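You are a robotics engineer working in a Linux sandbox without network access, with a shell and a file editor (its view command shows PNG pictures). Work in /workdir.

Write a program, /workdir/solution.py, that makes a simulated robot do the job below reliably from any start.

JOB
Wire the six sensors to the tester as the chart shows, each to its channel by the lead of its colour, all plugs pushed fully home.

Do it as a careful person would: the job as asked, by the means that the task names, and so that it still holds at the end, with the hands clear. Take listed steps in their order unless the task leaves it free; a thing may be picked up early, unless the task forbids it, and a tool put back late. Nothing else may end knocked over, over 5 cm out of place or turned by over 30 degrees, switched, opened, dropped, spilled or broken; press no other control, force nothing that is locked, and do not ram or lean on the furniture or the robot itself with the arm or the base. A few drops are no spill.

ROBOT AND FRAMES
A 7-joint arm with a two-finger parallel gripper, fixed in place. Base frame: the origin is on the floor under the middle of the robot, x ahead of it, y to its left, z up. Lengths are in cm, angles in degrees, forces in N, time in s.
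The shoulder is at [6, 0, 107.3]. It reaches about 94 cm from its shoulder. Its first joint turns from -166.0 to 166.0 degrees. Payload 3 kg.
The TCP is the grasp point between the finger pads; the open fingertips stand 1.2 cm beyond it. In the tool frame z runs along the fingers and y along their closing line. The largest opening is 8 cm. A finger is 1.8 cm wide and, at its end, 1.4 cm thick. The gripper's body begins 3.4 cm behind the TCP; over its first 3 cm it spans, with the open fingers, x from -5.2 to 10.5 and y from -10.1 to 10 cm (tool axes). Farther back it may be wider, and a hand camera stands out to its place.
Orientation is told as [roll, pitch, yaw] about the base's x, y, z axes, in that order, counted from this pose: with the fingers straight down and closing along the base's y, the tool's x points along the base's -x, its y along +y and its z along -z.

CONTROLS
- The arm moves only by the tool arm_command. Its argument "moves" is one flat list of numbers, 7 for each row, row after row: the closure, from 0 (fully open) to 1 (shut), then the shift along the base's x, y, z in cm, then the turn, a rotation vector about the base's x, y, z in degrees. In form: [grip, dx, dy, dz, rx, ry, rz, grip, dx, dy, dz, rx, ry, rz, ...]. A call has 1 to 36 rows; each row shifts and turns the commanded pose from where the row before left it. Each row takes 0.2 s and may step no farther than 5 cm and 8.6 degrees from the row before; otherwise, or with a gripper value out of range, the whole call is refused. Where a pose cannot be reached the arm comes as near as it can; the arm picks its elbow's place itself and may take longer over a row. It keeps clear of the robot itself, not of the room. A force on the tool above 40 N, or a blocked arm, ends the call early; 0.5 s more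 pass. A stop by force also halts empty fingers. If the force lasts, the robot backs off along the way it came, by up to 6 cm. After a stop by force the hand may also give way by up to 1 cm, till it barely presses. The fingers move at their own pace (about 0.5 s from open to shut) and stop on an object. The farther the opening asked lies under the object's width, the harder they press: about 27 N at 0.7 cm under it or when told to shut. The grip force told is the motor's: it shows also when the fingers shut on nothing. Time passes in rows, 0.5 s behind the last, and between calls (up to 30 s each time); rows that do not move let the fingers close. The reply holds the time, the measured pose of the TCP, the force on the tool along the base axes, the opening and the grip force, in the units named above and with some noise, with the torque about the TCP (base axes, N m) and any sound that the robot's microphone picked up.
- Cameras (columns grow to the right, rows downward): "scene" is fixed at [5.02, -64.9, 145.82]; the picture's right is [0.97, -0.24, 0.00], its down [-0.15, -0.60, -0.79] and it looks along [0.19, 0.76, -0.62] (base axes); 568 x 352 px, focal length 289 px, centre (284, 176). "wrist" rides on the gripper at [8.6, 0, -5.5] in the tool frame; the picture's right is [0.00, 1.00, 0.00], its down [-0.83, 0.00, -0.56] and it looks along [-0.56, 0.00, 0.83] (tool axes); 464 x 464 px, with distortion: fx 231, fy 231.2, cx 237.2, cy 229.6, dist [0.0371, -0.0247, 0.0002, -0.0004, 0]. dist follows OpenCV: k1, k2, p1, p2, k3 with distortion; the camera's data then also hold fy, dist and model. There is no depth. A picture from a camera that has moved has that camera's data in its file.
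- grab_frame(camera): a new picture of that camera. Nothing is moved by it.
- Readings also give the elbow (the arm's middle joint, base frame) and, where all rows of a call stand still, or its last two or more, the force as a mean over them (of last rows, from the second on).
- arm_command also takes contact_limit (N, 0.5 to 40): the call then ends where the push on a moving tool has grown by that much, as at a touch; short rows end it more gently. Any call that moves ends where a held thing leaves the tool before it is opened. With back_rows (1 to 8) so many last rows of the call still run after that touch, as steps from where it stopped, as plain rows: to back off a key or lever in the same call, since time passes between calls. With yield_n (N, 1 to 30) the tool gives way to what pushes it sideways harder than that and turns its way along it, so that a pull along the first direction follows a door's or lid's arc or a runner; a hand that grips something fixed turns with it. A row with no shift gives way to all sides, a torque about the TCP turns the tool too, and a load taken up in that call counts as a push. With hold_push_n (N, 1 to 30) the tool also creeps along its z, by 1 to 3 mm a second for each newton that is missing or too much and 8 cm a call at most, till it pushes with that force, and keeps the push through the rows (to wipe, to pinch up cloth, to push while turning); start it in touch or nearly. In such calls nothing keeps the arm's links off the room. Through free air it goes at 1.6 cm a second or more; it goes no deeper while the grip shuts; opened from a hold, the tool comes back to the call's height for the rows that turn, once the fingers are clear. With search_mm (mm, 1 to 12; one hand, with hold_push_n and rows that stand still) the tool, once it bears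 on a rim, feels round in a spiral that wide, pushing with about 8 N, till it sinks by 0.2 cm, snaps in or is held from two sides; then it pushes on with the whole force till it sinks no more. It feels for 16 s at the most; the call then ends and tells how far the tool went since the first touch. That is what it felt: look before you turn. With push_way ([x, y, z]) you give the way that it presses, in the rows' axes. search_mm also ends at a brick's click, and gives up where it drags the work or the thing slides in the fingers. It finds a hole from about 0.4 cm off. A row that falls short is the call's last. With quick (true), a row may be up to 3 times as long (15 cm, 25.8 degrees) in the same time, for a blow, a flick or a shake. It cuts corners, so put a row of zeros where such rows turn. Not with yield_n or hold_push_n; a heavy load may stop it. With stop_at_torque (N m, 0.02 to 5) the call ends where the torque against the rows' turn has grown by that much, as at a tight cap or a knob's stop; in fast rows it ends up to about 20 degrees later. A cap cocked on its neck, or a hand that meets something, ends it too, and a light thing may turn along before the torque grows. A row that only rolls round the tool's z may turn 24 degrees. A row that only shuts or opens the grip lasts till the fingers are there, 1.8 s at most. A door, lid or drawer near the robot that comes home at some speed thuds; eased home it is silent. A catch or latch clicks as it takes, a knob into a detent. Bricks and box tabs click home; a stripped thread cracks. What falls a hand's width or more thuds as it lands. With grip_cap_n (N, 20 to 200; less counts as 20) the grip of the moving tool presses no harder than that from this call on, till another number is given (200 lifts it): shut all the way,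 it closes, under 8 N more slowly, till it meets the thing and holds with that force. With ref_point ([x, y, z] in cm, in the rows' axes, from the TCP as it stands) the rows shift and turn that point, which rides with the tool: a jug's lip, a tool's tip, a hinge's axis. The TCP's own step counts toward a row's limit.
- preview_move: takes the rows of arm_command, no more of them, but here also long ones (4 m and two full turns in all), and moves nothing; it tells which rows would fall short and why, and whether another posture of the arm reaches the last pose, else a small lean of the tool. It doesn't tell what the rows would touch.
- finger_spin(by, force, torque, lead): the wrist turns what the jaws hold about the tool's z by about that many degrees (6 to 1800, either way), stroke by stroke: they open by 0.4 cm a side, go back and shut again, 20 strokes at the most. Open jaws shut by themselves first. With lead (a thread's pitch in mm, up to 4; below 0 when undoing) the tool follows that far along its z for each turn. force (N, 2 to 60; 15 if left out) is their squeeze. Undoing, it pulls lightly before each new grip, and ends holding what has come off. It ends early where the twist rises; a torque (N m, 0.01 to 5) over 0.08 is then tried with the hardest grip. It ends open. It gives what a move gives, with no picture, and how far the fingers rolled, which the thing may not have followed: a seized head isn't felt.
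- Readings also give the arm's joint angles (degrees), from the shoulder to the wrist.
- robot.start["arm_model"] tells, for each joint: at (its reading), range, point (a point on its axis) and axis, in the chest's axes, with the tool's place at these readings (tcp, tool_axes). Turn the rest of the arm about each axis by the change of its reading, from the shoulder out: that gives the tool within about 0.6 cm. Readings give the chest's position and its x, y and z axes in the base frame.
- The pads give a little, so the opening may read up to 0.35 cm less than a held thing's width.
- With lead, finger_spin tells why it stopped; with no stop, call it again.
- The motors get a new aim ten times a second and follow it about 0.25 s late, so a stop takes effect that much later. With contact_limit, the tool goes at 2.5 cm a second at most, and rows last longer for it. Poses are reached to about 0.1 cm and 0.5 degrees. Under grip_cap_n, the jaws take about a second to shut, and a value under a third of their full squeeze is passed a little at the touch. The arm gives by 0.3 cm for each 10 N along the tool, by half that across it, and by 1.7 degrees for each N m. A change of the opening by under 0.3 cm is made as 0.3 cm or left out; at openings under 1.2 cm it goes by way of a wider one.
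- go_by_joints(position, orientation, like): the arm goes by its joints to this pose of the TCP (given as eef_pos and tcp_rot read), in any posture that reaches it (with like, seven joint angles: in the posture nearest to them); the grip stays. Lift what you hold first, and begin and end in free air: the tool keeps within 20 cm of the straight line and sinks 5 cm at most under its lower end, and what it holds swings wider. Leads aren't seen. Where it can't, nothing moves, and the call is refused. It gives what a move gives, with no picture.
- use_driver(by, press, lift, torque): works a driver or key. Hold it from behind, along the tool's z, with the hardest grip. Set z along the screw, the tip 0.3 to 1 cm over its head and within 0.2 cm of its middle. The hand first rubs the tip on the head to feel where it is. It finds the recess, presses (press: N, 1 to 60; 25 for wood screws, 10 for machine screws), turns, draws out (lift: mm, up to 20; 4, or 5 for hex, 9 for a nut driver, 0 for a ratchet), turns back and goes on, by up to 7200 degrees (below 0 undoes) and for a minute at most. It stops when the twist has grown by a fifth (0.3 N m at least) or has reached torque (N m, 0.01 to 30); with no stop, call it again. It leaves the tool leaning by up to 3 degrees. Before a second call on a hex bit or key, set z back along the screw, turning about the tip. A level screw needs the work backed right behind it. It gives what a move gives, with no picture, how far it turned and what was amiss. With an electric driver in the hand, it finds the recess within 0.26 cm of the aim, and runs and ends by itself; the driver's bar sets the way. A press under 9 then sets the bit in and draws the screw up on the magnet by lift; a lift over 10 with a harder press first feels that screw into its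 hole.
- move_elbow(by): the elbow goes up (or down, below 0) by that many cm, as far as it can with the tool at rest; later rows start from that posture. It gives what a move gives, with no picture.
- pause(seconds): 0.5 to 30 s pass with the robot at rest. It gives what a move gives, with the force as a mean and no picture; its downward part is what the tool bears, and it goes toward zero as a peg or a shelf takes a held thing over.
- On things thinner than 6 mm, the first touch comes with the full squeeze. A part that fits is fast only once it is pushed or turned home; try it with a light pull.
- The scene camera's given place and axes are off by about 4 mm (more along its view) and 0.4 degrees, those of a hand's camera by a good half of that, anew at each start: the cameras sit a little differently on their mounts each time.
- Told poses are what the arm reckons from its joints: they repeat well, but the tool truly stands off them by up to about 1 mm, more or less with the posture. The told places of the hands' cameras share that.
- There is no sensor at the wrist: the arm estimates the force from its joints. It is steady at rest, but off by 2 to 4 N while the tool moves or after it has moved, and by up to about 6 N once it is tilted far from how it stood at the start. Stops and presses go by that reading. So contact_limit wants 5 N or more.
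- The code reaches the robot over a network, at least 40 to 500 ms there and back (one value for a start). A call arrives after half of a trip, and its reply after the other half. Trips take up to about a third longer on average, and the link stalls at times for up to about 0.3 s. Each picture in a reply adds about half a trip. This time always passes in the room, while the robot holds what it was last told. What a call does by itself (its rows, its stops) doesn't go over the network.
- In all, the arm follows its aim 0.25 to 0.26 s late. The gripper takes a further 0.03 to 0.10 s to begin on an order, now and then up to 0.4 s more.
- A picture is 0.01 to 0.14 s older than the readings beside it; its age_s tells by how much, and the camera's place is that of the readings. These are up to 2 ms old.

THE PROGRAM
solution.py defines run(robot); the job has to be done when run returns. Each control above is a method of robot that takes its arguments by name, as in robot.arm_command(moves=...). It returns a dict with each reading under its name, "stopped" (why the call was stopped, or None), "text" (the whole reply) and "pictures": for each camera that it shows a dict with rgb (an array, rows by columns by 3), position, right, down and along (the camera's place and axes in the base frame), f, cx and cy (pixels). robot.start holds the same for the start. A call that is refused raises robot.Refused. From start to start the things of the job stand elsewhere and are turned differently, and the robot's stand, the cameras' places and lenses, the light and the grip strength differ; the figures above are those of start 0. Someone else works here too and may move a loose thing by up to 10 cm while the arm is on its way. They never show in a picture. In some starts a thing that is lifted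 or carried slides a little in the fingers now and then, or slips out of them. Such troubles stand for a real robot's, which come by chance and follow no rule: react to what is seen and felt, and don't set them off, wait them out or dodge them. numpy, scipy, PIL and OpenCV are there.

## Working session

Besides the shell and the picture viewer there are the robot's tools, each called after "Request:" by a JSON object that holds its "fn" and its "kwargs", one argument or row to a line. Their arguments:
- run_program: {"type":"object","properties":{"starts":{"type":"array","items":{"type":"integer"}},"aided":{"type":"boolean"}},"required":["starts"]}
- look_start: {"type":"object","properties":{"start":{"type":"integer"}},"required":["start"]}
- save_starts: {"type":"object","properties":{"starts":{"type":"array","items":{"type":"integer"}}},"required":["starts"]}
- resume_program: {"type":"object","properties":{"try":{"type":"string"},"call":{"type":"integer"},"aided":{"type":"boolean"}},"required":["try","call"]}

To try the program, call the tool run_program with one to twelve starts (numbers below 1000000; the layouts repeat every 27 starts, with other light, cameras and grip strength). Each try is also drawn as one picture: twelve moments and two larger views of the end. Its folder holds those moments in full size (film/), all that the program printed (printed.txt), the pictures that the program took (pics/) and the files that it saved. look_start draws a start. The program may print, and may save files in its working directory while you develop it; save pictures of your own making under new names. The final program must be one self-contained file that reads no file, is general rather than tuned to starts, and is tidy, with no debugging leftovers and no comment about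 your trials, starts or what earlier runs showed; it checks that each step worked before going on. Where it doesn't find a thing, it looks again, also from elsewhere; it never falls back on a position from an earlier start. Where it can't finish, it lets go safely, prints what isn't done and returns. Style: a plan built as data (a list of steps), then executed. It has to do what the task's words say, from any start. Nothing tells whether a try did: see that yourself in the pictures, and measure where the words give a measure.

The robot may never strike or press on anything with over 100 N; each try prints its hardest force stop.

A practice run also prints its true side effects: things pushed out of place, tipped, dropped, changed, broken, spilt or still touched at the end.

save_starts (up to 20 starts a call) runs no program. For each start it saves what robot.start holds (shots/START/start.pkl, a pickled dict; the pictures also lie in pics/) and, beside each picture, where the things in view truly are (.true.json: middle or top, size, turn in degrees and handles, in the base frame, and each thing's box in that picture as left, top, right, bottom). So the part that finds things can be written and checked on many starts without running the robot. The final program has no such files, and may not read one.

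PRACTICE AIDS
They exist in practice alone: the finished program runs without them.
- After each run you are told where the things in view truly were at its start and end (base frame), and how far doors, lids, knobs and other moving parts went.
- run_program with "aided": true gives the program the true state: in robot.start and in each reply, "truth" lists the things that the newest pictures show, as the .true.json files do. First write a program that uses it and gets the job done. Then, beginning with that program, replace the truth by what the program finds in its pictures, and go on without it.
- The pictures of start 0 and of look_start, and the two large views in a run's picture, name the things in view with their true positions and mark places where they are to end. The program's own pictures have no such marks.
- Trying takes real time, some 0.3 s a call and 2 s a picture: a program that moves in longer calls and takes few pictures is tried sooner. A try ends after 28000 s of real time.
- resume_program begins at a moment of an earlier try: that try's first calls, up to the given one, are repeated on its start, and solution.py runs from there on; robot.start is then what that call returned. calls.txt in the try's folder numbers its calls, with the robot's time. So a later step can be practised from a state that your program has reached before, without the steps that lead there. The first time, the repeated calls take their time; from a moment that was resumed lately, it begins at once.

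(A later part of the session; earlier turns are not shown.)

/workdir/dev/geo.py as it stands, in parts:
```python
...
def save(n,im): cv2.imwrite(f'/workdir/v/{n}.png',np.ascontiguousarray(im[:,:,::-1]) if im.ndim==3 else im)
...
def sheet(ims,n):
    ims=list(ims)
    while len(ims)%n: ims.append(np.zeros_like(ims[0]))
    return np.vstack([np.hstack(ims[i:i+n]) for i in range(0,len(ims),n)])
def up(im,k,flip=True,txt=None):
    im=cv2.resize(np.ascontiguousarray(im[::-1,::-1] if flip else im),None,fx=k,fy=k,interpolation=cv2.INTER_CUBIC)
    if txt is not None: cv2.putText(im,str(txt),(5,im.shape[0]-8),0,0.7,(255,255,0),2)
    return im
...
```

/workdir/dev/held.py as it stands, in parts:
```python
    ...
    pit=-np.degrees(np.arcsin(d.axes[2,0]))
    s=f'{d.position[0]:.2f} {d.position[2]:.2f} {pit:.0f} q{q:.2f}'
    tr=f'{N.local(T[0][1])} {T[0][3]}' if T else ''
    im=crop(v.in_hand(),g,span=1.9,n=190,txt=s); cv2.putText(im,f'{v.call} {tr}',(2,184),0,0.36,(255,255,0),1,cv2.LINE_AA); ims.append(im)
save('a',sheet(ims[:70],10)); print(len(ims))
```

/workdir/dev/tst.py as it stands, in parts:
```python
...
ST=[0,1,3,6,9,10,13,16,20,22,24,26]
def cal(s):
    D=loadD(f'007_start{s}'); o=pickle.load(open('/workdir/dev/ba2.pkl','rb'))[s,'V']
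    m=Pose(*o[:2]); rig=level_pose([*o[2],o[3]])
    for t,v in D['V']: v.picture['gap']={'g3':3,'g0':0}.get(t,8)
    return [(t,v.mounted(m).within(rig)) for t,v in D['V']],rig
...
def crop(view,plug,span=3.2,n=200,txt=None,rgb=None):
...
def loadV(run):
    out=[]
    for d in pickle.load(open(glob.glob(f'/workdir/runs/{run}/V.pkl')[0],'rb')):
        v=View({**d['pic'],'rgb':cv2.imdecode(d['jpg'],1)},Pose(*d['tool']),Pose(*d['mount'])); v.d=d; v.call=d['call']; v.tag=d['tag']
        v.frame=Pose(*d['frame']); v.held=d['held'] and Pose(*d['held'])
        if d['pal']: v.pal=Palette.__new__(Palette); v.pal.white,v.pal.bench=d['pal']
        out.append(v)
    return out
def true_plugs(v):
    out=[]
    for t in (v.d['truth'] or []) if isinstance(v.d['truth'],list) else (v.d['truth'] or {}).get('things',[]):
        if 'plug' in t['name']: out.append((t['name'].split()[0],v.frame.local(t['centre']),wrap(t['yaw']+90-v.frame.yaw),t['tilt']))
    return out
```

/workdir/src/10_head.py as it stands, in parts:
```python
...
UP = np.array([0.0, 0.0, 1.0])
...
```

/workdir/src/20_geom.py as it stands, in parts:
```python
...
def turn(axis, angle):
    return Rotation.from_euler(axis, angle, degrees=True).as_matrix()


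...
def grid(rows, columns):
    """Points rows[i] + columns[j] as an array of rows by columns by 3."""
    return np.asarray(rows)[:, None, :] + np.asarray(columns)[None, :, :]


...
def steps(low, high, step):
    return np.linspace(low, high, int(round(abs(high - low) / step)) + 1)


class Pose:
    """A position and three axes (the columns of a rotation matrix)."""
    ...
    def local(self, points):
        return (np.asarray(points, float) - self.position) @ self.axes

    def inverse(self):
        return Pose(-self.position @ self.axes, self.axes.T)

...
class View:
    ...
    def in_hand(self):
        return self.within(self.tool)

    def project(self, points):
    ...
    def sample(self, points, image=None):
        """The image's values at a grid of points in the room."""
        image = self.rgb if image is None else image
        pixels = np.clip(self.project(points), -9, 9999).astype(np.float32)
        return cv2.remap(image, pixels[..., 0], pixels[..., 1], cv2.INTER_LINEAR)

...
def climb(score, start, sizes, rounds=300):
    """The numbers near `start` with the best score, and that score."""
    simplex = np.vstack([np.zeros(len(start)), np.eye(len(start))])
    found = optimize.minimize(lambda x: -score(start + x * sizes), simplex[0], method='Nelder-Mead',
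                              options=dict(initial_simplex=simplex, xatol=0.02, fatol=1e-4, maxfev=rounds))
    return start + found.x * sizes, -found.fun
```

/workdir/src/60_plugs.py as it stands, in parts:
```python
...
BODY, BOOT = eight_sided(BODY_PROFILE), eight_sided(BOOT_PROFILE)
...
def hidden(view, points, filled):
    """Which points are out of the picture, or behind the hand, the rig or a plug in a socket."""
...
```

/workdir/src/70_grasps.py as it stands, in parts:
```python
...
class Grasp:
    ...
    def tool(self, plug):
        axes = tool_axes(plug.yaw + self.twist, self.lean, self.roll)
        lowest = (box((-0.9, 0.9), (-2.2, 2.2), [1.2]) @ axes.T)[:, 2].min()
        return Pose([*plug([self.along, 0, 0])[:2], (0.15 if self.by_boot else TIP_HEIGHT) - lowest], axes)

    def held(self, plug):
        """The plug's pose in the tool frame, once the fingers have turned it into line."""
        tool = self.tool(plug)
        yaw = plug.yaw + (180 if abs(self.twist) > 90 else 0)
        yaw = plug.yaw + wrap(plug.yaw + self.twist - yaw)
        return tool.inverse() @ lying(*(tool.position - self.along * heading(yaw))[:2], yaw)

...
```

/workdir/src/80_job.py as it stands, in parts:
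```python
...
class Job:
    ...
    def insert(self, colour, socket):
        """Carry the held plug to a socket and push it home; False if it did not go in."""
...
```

View /workdir/start0/pics/000_scene.png

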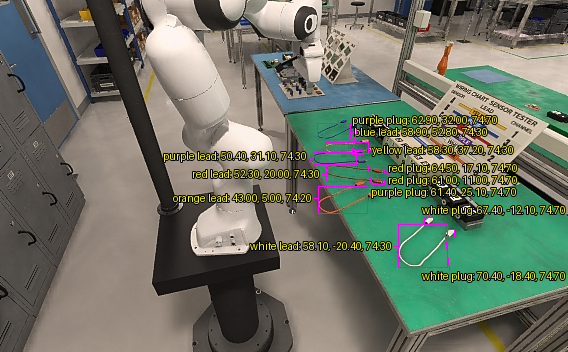

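```bash
cd /workdir; rm -f v/a.png; cat > dev/x.py <<'EOF'
from tst import *
ims=[]
for s in ST:
    views,rig=cal(s)
    step=0.2
    P=grid(np.outer(steps(4,-40,step),[1,0,0]),np.outer(steps(55,-50,step),[0,1,0]))+0.4*UP
    best=np.full(P.shape[:2],-1.0); im=np.zeros(P.shape,np.uint8)
    for t,v in views:
        if v.picture['gap']<8 or v.camera.position[2]<15: continue
        sight=P-v.camera.position; w=-sight[...,2]/np.linalg.norm(sight,axis=-1)**1.5*~hidden(v,P,[])
        m=w>np.maximum(best,0); im[m]=v.sample(P)[m]; best[m]=w[m]
    cv2.putText(im,str(s),(4,16),0,0.6,(255,255,255),2)
    ims.append(im)
save('a',sheet(ims,3))
EOF
cd dev; python3 x.py; ls ../v/a.png
```

```text
Traceback (most recent call last):
  File "/workdir/dev/x.py", line 4, in <module>
    views,rig=cal(s)
              ~~~^^^
  File "/workdir/dev/tst.py", line 15, in cal
    D=loadD(f'007_start{s}'); o=pickle.load(open('/workdir/dev/ba2.pkl','rb'))[s,'V']
  File "/workdir/dev/tst.py", line 10, in loadD
    D['G']=[(t,View(p,given_camera(p)@D['m0'].inverse(),D['m0'])) for t,p,a,b in D['views']]
                      ^^^^^^^^^^^^
NameError: name 'given_camera' is not defined
ls: cannot access '../v/a.png': No such file or directory
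```

```bash
cd /workdir/dev; sed -i "/D\['G'\]=/d" tst.py; python3 x.py; ls ../v/a.png
```

```text
../v/a.png
```

View /workdir/v/a.png

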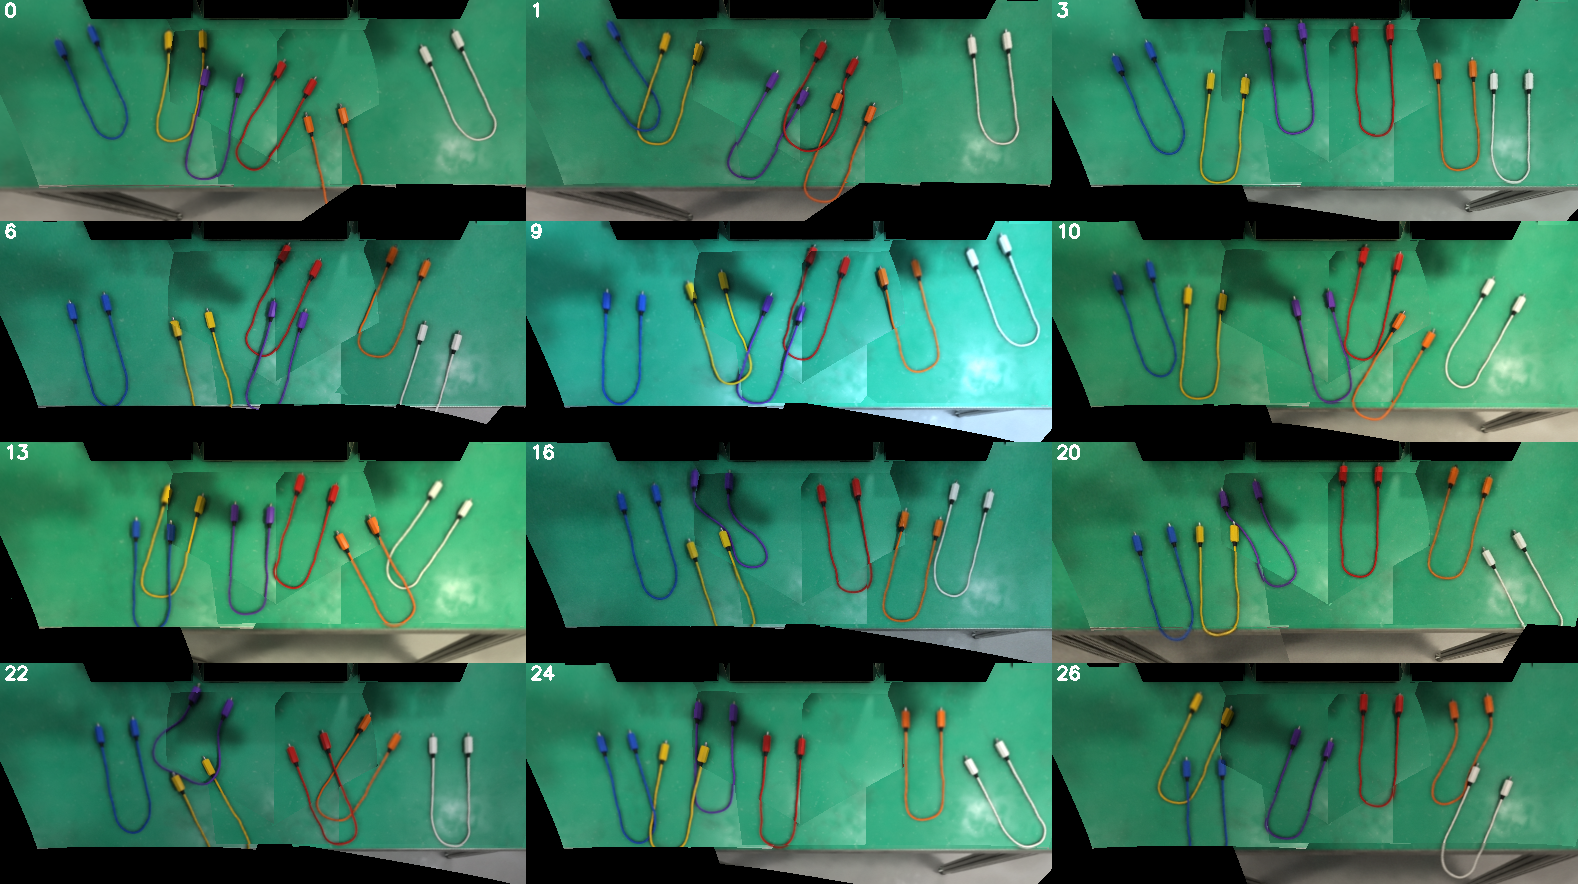

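```bash
cd /workdir; ls runs/008_start3 runs/008_start3/film runs/009_start13; dev/lg 008_start3 | head -120
```

```text
runs/008_start3:
V.pkl
calls.txt
film
film.png
o.txt
pics
printed.txt
solution.py

runs/008_start3/film:
00_0s.png
01_25s.png
02_56s.png
03_80s.png
04_110s.png
05_141s.png
06_192s.png
07_239s.png
08_303s.png
09_381s.png
10_507s.png
11_622s.png

runs/009_start13:
V.pkl
calls.txt
film
film.png
o.txt
pics
printed.txt
solution.py
26 survey()
33 order() -> [purple,red,blue,orange,white,yellow]
33 connect(purple)
35  choose_grasp(purple,P(-2.53,5.01 y6),[]) -> G(-2.7,tw0,l25,r0)
40   * T(-5.30,4.55,1.56 y7 l25) F[-1.1, -0.3, 0.0] gap 0.65 g41   
40  free_place(purple,P(-2.53,5.01 y6)) -> P(-8.00,1.01 y0)
40  lay_down(purple,P(-8.00,1.01 y0))
47  choose_grasp(purple,P(-7.96,0.90 y-2),[]) -> G(-0.3,tw0,l20,r0)
52   * T(-8.23,0.80,1.77 y-1 l20) F[0.5, -0.9, -0.9] gap 1.30 g42   
52  insert(purple,9)
54   fit_held(purple,T(0.09,-0.00,1.12 y0 l-20)) -> [T(0.04,-0.00,1.33 y0 l-20 r0),0.85]
56   fit_held(purple,T(0.09,-0.00,1.12 y0 l-20)) -> [T(0.02,-0.00,1.36 y0 l-19 r0),0.88]
58   fit_held(purple,T(0.09,-0.00,1.12 y0 l-20)) -> [T(0.01,-0.00,1.35 y0 l-18 r0),0.86]
59   * T(-1.83,-19.90,5.36 y0 l17 r1) F[-8.7, 0.3, 1.7] gap 1.28 g42 snap sank [0.59, 0.7, 0.16]
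62  insert -> True
64   fit_seated(purple,9) -> -0.05
66  choose_grasp(purple,P(-3.84,9.83 y59),[]) -> G(-2.7,tw-45,l25,r-12)
70   * T(-5.28,7.52,2.57 y13 l25 r-12) F[-1.3, -2.1, 0.5] gap 2.77 g0  touch
70  take -> False
72  choose_grasp(purple,P(-3.81,9.76 y59),[-2.70]) -> None
74  choose_grasp(purple,P(-3.80,9.77 y59),[-2.70]) -> None
76  choose_grasp(purple,P(-3.80,9.78 y59),[-2.70]) -> None
78  choose_grasp(purple,P(-3.80,9.77 y59),[-2.70]) -> None
80  choose_grasp(purple,P(-3.80,9.76 y59),[-2.70]) -> None
80 connect(red)
82  choose_grasp(red,P(-3.11,-5.44 y3),[]) -> G(-2.7,tw0,l25,r0)
87   * T(-5.83,-5.62,1.60 y3 l25) F[1.1, -1.0, -1.3] gap 1.28 g42   
87  free_place(red,P(-3.11,-5.44 y3)) -> P(-8.00,-1.44 y0)
87  lay_down(red,P(-8.00,-1.44 y0))
94  choose_grasp(red,P(-7.78,-1.49 y14),[]) -> G(-0.3,tw0,l20,r0)
99   * T(-8.18,-1.60,1.79 y14 l20) F[0.4, -0.5, -0.5] gap 1.30 g42   
99  insert(red,2)
101   fit_held(red,T(0.09,0.00,1.12 y0 l-20)) -> [T(0.06,0.00,1.11 y0 l-24 r-0),0.75]
103   fit_held(red,T(0.09,0.00,1.12 y0 l-20)) -> [T(0.03,0.00,1.24 y0 l-23 r-0),0.78]
105   fit_held(red,T(0.09,0.00,1.12 y0 l-20)) -> [T(0.03,0.00,1.37 y0 l-20 r-0),0.80]
106   * T(-1.81,19.89,5.39 y-0 l16 r-1) F[-10.9, -2.4, 0.8] gap 1.28 g42 snap sank [0.69, 0.76, 0.2]
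109  insert -> True
111   fit_seated(red,2) -> -0.03
115  choose_grasp(red,P(-3.32,-4.29 y-42),[]) -> G(-2.7,tw30,l25,r12)
120   * T(-5.38,-2.43,1.96 y-11 l25 r12) F[-0.1, -0.9, 0.2] gap 0.00 g32   
121  take -> False
123  choose_grasp(red,P(-2.66,-2.56 y-37),[-2.70]) -> G(-2.7,tw30,l25,r12)
128   * T(-4.88,-0.98,2.10 y-5 l25 r12) F[0.8, -1.3, 1.6] gap 0.00 g32   
129  take -> False
131  choose_grasp(red,P(-2.17,-1.37 y-32),[-2.70,-2.70]) -> G(-2.7,tw30,l25,r0)
136   * T(-4.72,0.13,2.11 y1 l25) F[-5.2, 0.8, 8.5] gap 0.20 g42   
136  free_place(red,P(-2.17,-1.37 y-32)) -> P(-8.00,-5.37 y0)
136  lay_down(red,P(-8.00,-5.37 y0))
139   * T(-10.69,-5.38,2.10 y0 l25) F[0.1, -0.6, -0.8] gap 0.18 g42  touch
143  choose_grasp(red,P(-8.19,-7.09 y-58),[]) -> G(-0.3,tw30,l25,r0)
148   * T(-8.40,-6.73,1.90 y-27 l25) F[-0.4, -0.9, 1.9] gap 1.30 g42   
148  insert(red,6)
150   fit_held(red,T(0.20,0.00,1.14 y0 l-25)) -> [T(0.13,-0.00,1.24 y0 l-27 r0),0.73]
152   fit_held(red,T(0.20,0.00,1.14 y0 l-25)) -> [T(0.31,0.00,1.31 y0 l-38 r0),0.62]
154   fit_held(red,T(0.20,0.00,1.14 y0 l-25)) -> [T(0.23,0.00,1.19 y0 l-30 r0),0.69]
155   * T(-2.03,-2.16,5.33 y-0 l22 r-1) F[-9.7, -1.4, 0.7] gap 1.28 g42 snap sank [0.64, 0.69, 0.12]
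158  insert -> True
160   fit_seated(red,6) -> -0.07
160 connect(blue)
162  choose_grasp(blue,P(-6.45,35.21 y22),[]) -> G(-0.3,tw0,l20,r0)
167   * T(-6.70,35.07,1.77 y23 l20) F[-0.7, -1.0, 0.3] gap 1.30 g42   
167  insert(blue,5)
169   fit_held(blue,T(0.09,0.00,1.12 y0 l-20)) -> [T(0.19,0.00,1.51 y0 l-36 r-0),0.65]
171   fit_held(blue,T(0.09,0.00,1.12 y0 l-20)) -> [T(0.06,0.00,1.31 y0 l-27 r-0),0.78]
173   fit_held(blue,T(0.09,0.00,1.12 y0 l-20)) -> [T(-0.00,0.00,1.48 y0 l-27 r-0),0.80]
174   * T(-1.80,2.25,5.31 y-0 l17 r-1) F[-10.0, -2.2, 0.8] gap 1.30 g42 snap sank [0.6, 0.6, 0.14]
177  insert -> True
179   fit_seated(blue,5) -> -0.07
181  survey([blue])
186  choose_grasp(blue,P(-11.37,28.59 y59),[]) -> G(-0.3,tw-8,l20,r0)
191   * T(-11.33,28.67,1.83 y51 l20) F[0.4, -1.0, -0.4] gap 1.30 g42   
191  insert(blue,1)
193   fit_held(blue,T(0.09,0.00,1.12 y0 l-20)) -> [T(0.16,0.00,1.06 y0 l-28 r0),0.82]
195   fit_held(blue,T(0.09,0.00,1.12 y0 l-20)) -> [T(0.06,-0.00,1.16 y0 l-28 r0),0.84]
197   fit_held(blue,T(0.09,0.00,1.12 y0 l-20)) -> [T(0.12,0.00,1.11 y0 l-28 r0),0.83]
198   * T(-1.89,26.52,5.41 y-0 l18 r-1) F[-9.8, -0.9, -1.2] gap 1.30 g42  sank [0.41, 0.3, 0.18]
201  insert -> True
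203   fit_seated(blue,1) -> 0.29
203 connect(orange)
205  choose_grasp(orange,P(-10.39,-22.06 y3),[]) -> G(-0.3,tw0,l20,r0)
210   * T(-10.61,-21.99,1.75 y3 l20) F[-0.2, -1.8, -0.3] gap 1.30 g42   
210  insert(orange,7)
212   fit_held(orange,T(0.09,0.00,1.12 y0 l-20)) -> [T(0.08,0.00,1.11 y0 l-21 r0),0.84]
214   fit_held(orange,T(0.09,0.00,1.12 y0 l-20)) -> [T(0.16,-0.00,1.13 y0 l-22 r0),0.85]
216   fit_held(orange,T(0.09,0.00,1.12 y0 l-20)) -> [T(0.09,0.00,1.19 y0 l-20 r0),0.86]
217   * T(-1.77,-6.57,5.28 y-0 l17) F[-8.8, -2.4, 0.8] gap 1.30 g42 snap sank [0.6, 0.57, 0.13]
220  insert -> True
222   fit_seated(orange,7) -> -0.07
224  choose_grasp(orange,P(-9.41,-28.88 y-49),[]) -> G(-0.3,tw15,l20,r0)
229   * T(-9.63,-28.61,1.74 y-33 l20) F[0.7, -1.3, 1.6] gap 1.31 g42   
229  insert(orange,11)
231   fit_held(orange,T(0.09,0.00,1.12 y0 l-20)) -> [T(0.01,-0.00,1.14 y0 l-21 r-0),0.86]
233   fit_held(orange,T(0.09,0.00,1.12 y0 l-20)) -> [T(0.03,-0.00,1.16 y0 l-22 r-0),0.80]
235   fit_held(orange,T(0.09,0.00,1.12 y0 l-20)) -> [T(-0.02,-0.00,1.14 y0 l-20 r-0),0.80]
236   * T(-1.97,-33.06,5.20 y0 l18) F[-10.6, -0.4, 1.2] gap 1.30 g42 snap sank [0.57, 0.65, 0.11]
239  insert -> True
241   fit_seated(orange,11) -> -0.05
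241 connect(white)
243  choose_grasp(white,P(-12.37,-33.17 y-0),[]) -> G(-0.3,tw0,l20,r0)
248   * T(-12.60,-33.21,1.80 y0 l20) F[0.6, -2.0, 1.4] gap 1.30 g42   
248  insert(white,8)
250   fit_held(white,T(0.09,0.00,1.12 y0 l-20)) -> [T(-0.04,0.00,1.25 y0 l-23 r0),0.54]
252   fit_held(white,T(0.09,0.00,1.12 y0 l-20)) -> [T(-0.32,0.00,0.72 y0 l3 r0),0.51]
254   fit_held(white,T(0.09,0.00,1.12 y0 l-20)) -> [T(0.19,0.00,1.59 y0 l-34 r0),0.46]
255   * T(-1.56,-10.99,5.35 y0 l16 r1) F[-9.3, -1.5, 1.7] gap 1.28 g42 snap sank [0.65, 0.67, 0.2]
258  insert -> True
260   fit_seated(white,8) -> -0.06
262  choose_grasp(white,P(-11.73,-39.53 y-70),[]) -> G(0.1,tw-15,l20,r0)
267   * T(-11.74,-39.62,1.81 y-86 l20) F[-0.3, -1.5, 0.8] gap 1.30 g42   
267  insert(white,10)
269   fit_held(white,T(0.47,-0.00,0.99 y0 l-20)) -> [T(0.25,-0.00,1.13 y0 l-20 r0),0.65]
271   fit_held(white,T(0.47,-0.00,0.99 y0 l-20)) -> [T(-0.20,-0.00,0.57 y0 l8 r0),0.63]
273   fit_held(white,T(0.47,-0.00,0.99 y0 l-20)) -> [T(0.28,-0.00,1.17 y0 l-21 r0),0.61]
274   * T(-1.55,-26.49,5.30 y0 l17 r3) F[-9.1, 0.4, 0.8] gap 1.30 g42 snap sank [0.58, 0.68, 0.08]
277  insert -> True
279   fit_seated(white,10) -> -0.10
279 connect(yellow)
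281  choose_grasp(yellow,P(-12.53,23.42 y-6),[]) -> G(-0.8,tw0,l20,r0)
286   * T(-13.34,23.53,1.80 y-6 l20) F[0.6, -1.5, 0.4] gap 1.33 g42   
286  insert(yellow,0)
```

```bash
cd /workdir; rm -f v/a.png; dev/sv 009_start13 0-9999 0.68 ; python3 - <<'EOF'
import sys; sys.path.insert(0,'dev')
from tst import *
V=loadV('008_start3'); print(len(V), V[-1].call)
save('b',up(V[-1].rgb,1.6))
EOF
```

```text
[198, 200, 205, 208, 211, 214, 217, 220, 223, 226, 228, 231, 234, 237, 240, 243]
113 363
```

View /workdir/v/b.png

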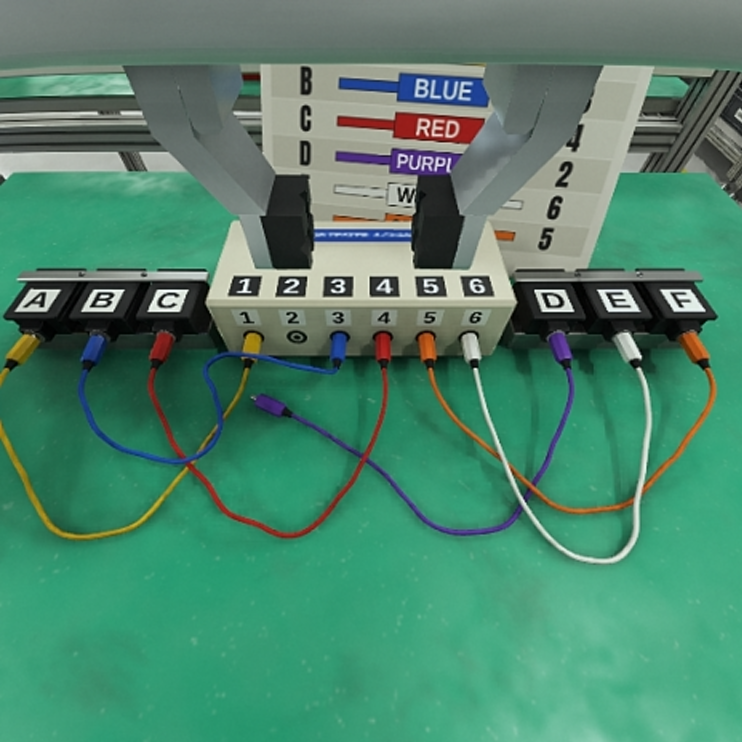

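View /workdir/v/a.png

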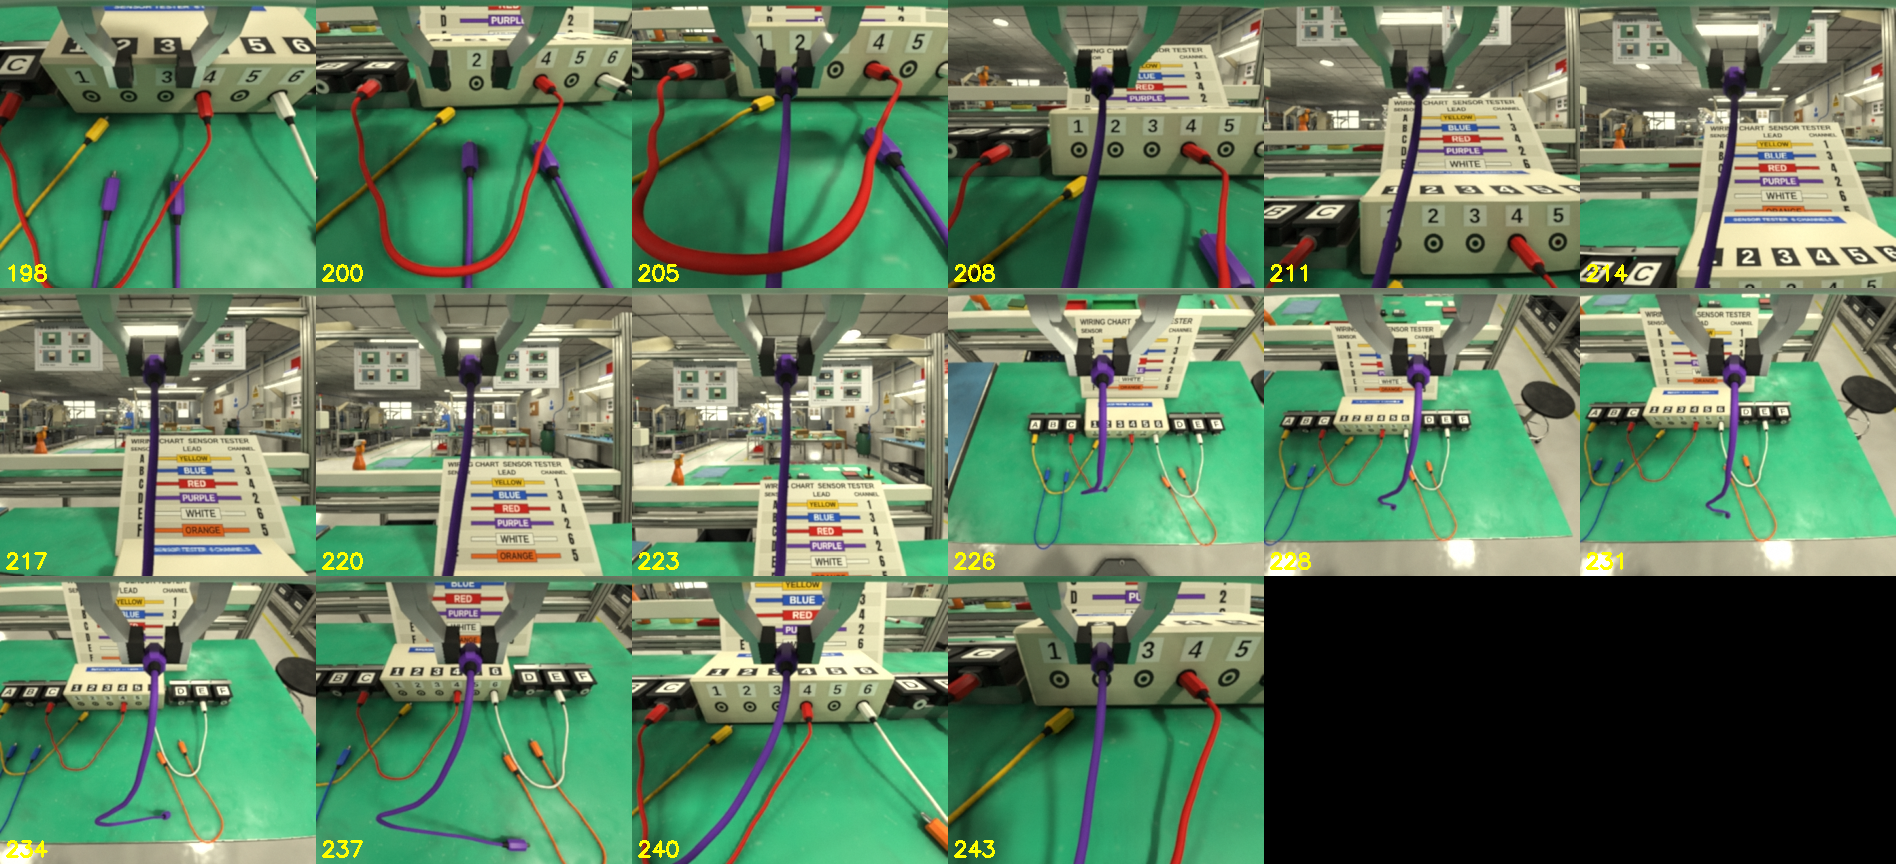

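```bash
cd /workdir/dev; rm -f ../v/a.png; cat > x.py <<'EOF'
from tst import *
ims=[]
for run in ('008_start3','008_start13'):
  seen=set()
  for v in loadV(run):
    if v.held is None or not v.tag.endswith(('insert','free_plug')) or v.picture['gap']<1: continue
    c=v.d['colour']
    if (c,len(v.d['filled'])) in seen: continue
    seen.add((c,len(v.d['filled'])))
    h=v.in_hand(); cc=h.project(v.held.position).astype(int)
    im=v.rgb[cc[1]-50:cc[1]+35,cc[0]-35:cc[0]+35]
    ims.append(up(im,4,txt=v.call))
save('a',sheet(ims[:18],6)); print(len(ims))
EOF
python3 x.py
```

```text
22
```

View /workdir/v/a.png

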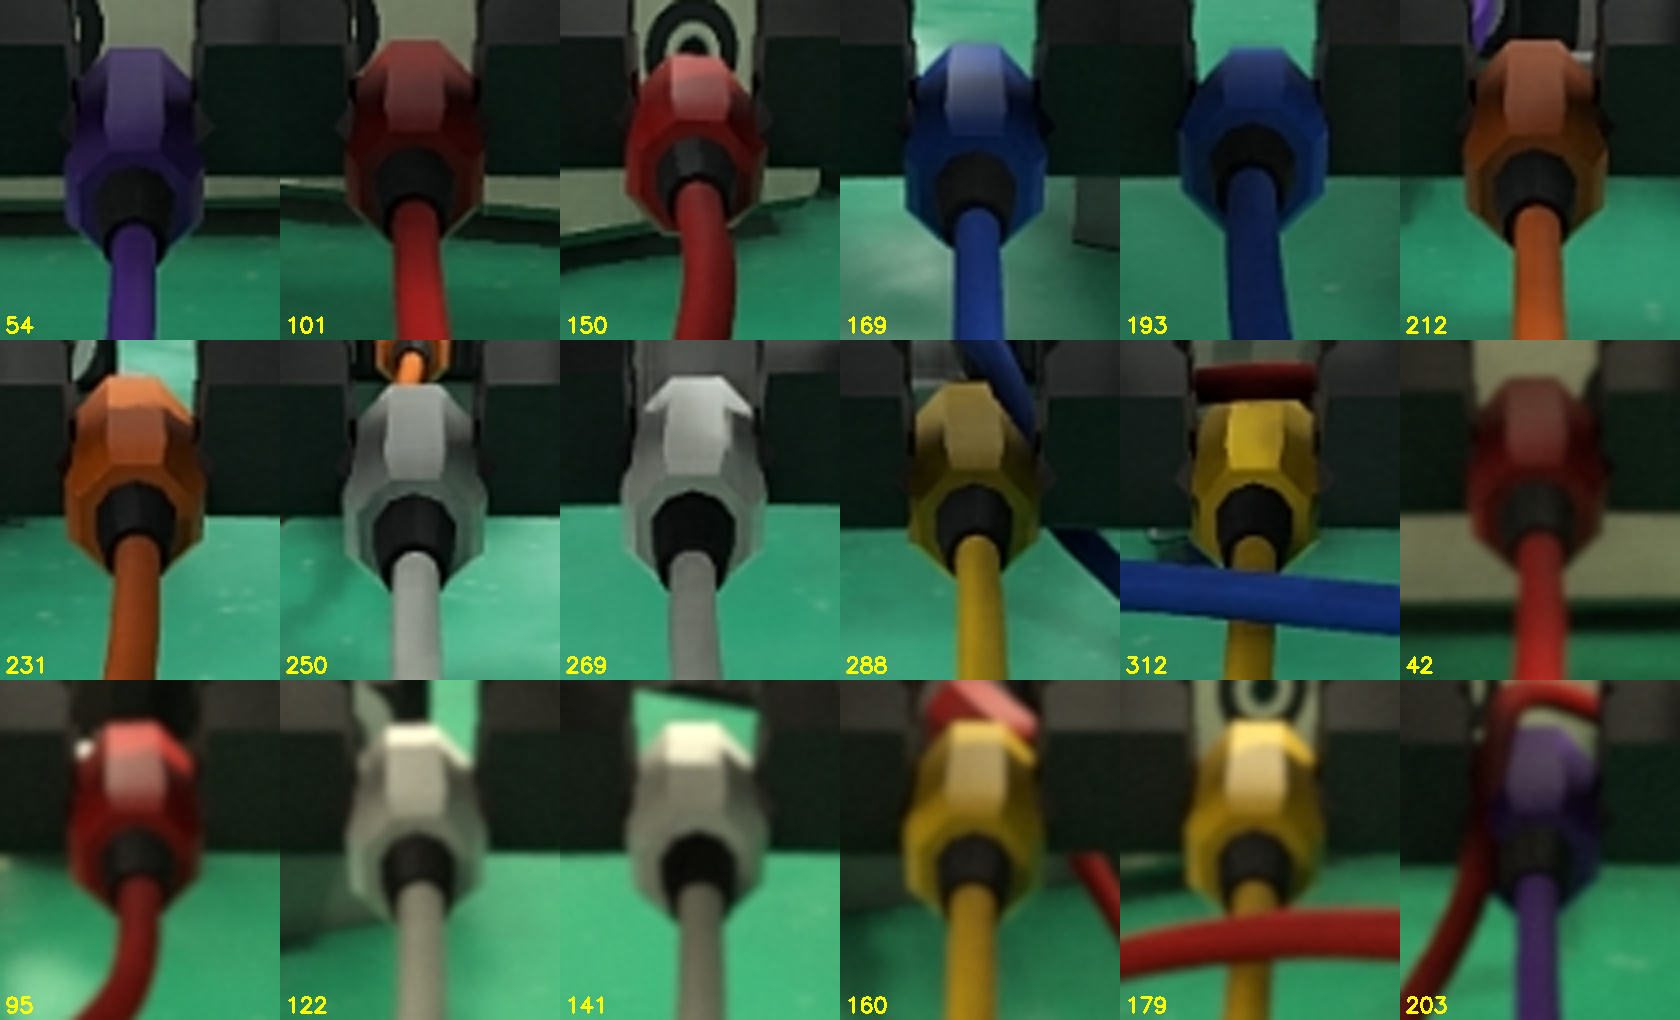

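```bash
cd /workdir/dev; rm -f ../v/a.png; cat > x.py <<'EOF'
from tst import *
import sys
def outline_strength(view, slopes, corners):
    hull = cv2.convexHull(np.float32(view.project(corners)))[:, 0]
    sides = np.roll(hull, -1, axis=0) - hull
    lengths = np.linalg.norm(sides, axis=1) + 1e-6
    pixels = np.float32(hull[:, None] + sides[:, None] * steps(0.1, 0.9, 0.2)[:, None])
    dx, dy = (cv2.remap(slope, pixels[..., 0], pixels[..., 1], cv2.INTER_CUBIC) for slope in slopes)
    across = np.linalg.norm(dx * sides[:, None, 1:] - dy * sides[:, None, :1], axis=-1) / lengths[:, None]
    return np.sqrt(across).mean(axis=1) @ lengths / lengths.sum()
def fit_held(view, grip):
    view = view.in_hand()
    image = cv2.GaussianBlur(np.log(np.float32(view.rgb) + 12), (0, 0), 0.8)
    slopes = np.gradient(image, axis=(1, 0))
    def posed(numbers):
        return grip @ Pose([numbers[0], 0, numbers[1]], turn('y', numbers[2]))
    def score(numbers):
        plug = posed(numbers)
        return outline_strength(view, slopes, plug(BODY)) + WB * outline_strength(view, slopes, plug(BOOT)) - PR * numbers[0] ** 2
    starts = [np.array([0, rise, pitch]) for rise in steps(-0.7, 0.5, 0.1) for pitch in steps(-24, 24, 3.0)]
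    numbers, fit = climb(score, max(starts, key=score), np.array([0.2, 0.05, 2]))
    return posed(numbers), fit
WB=float(sys.argv[1]); PR=float(sys.argv[2])
ims=[];E=[]
for run in ('008_start3','008_start13'):
  for v in loadV(run):
    if v.held is None or not v.tag.endswith(('insert','free_plug')) or v.picture['gap']<1: continue
    c=v.d['colour']; t0=time.time(); g,q=fit_held(v,v.held); d=v.held.inverse()@g
    P=v.tool@g; N=v.tool@v.held
    T=[t for t in true_plugs(v) if t[0]==c and np.linalg.norm(t[1]-P.position)<2]
    pit=-np.degrees(np.arcsin(d.axes[2,0]))
    s=f'{d.position[0]:.2f} {d.position[2]:.2f} {pit:.0f} q{q:.2f}'
    tr=f'{N.local(T[0][1])} {T[0][3]}' if T else ''
    if T: E.append([*(P.local(T[0][1])),abs(pit)-T[0][3]])
    im=crop(v.in_hand(),g,span=1.9,n=170,txt=s); cv2.putText(im,f'{v.call} {tr}',(2,164),0,0.33,(255,255,0),1,cv2.LINE_AA); ims.append(im)
save('a',sheet(ims[:66],11)); print(len(ims),time.time()-t0,np.median(E,0),np.percentile(np.abs(E-np.median(E,0)),[50,90],axis=0))
EOF
python3 x.py 0.3 0.05; python3 x.py 1 0.05; python3 x.py 0.5 0.2; python3 x.py 0.5 0.05
```

```text
83 0.1631183624267578 [  0.07   0.03  -0.21 -79.02] [[ 0.13  0.03  0.27 10.  ]
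 [ 0.3   0.09  0.38 15.05]]
83 0.14432096481323242 [  0.04   0.03  -0.09 -79.59] [[ 0.11  0.03  0.24  9.15]
 [ 0.27  0.09  0.44 12.88]]
83 0.16694164276123047 [  0.1    0.03  -0.2  -79.03] [[ 0.1   0.03  0.29  9.91]
 [ 0.25  0.09  0.37 13.6 ]]
83 0.23104286193847656 [  0.07   0.03  -0.2  -79.15] [[ 0.11  0.03  0.27  9.85]
 [ 0.28  0.09  0.38 13.84]]
```

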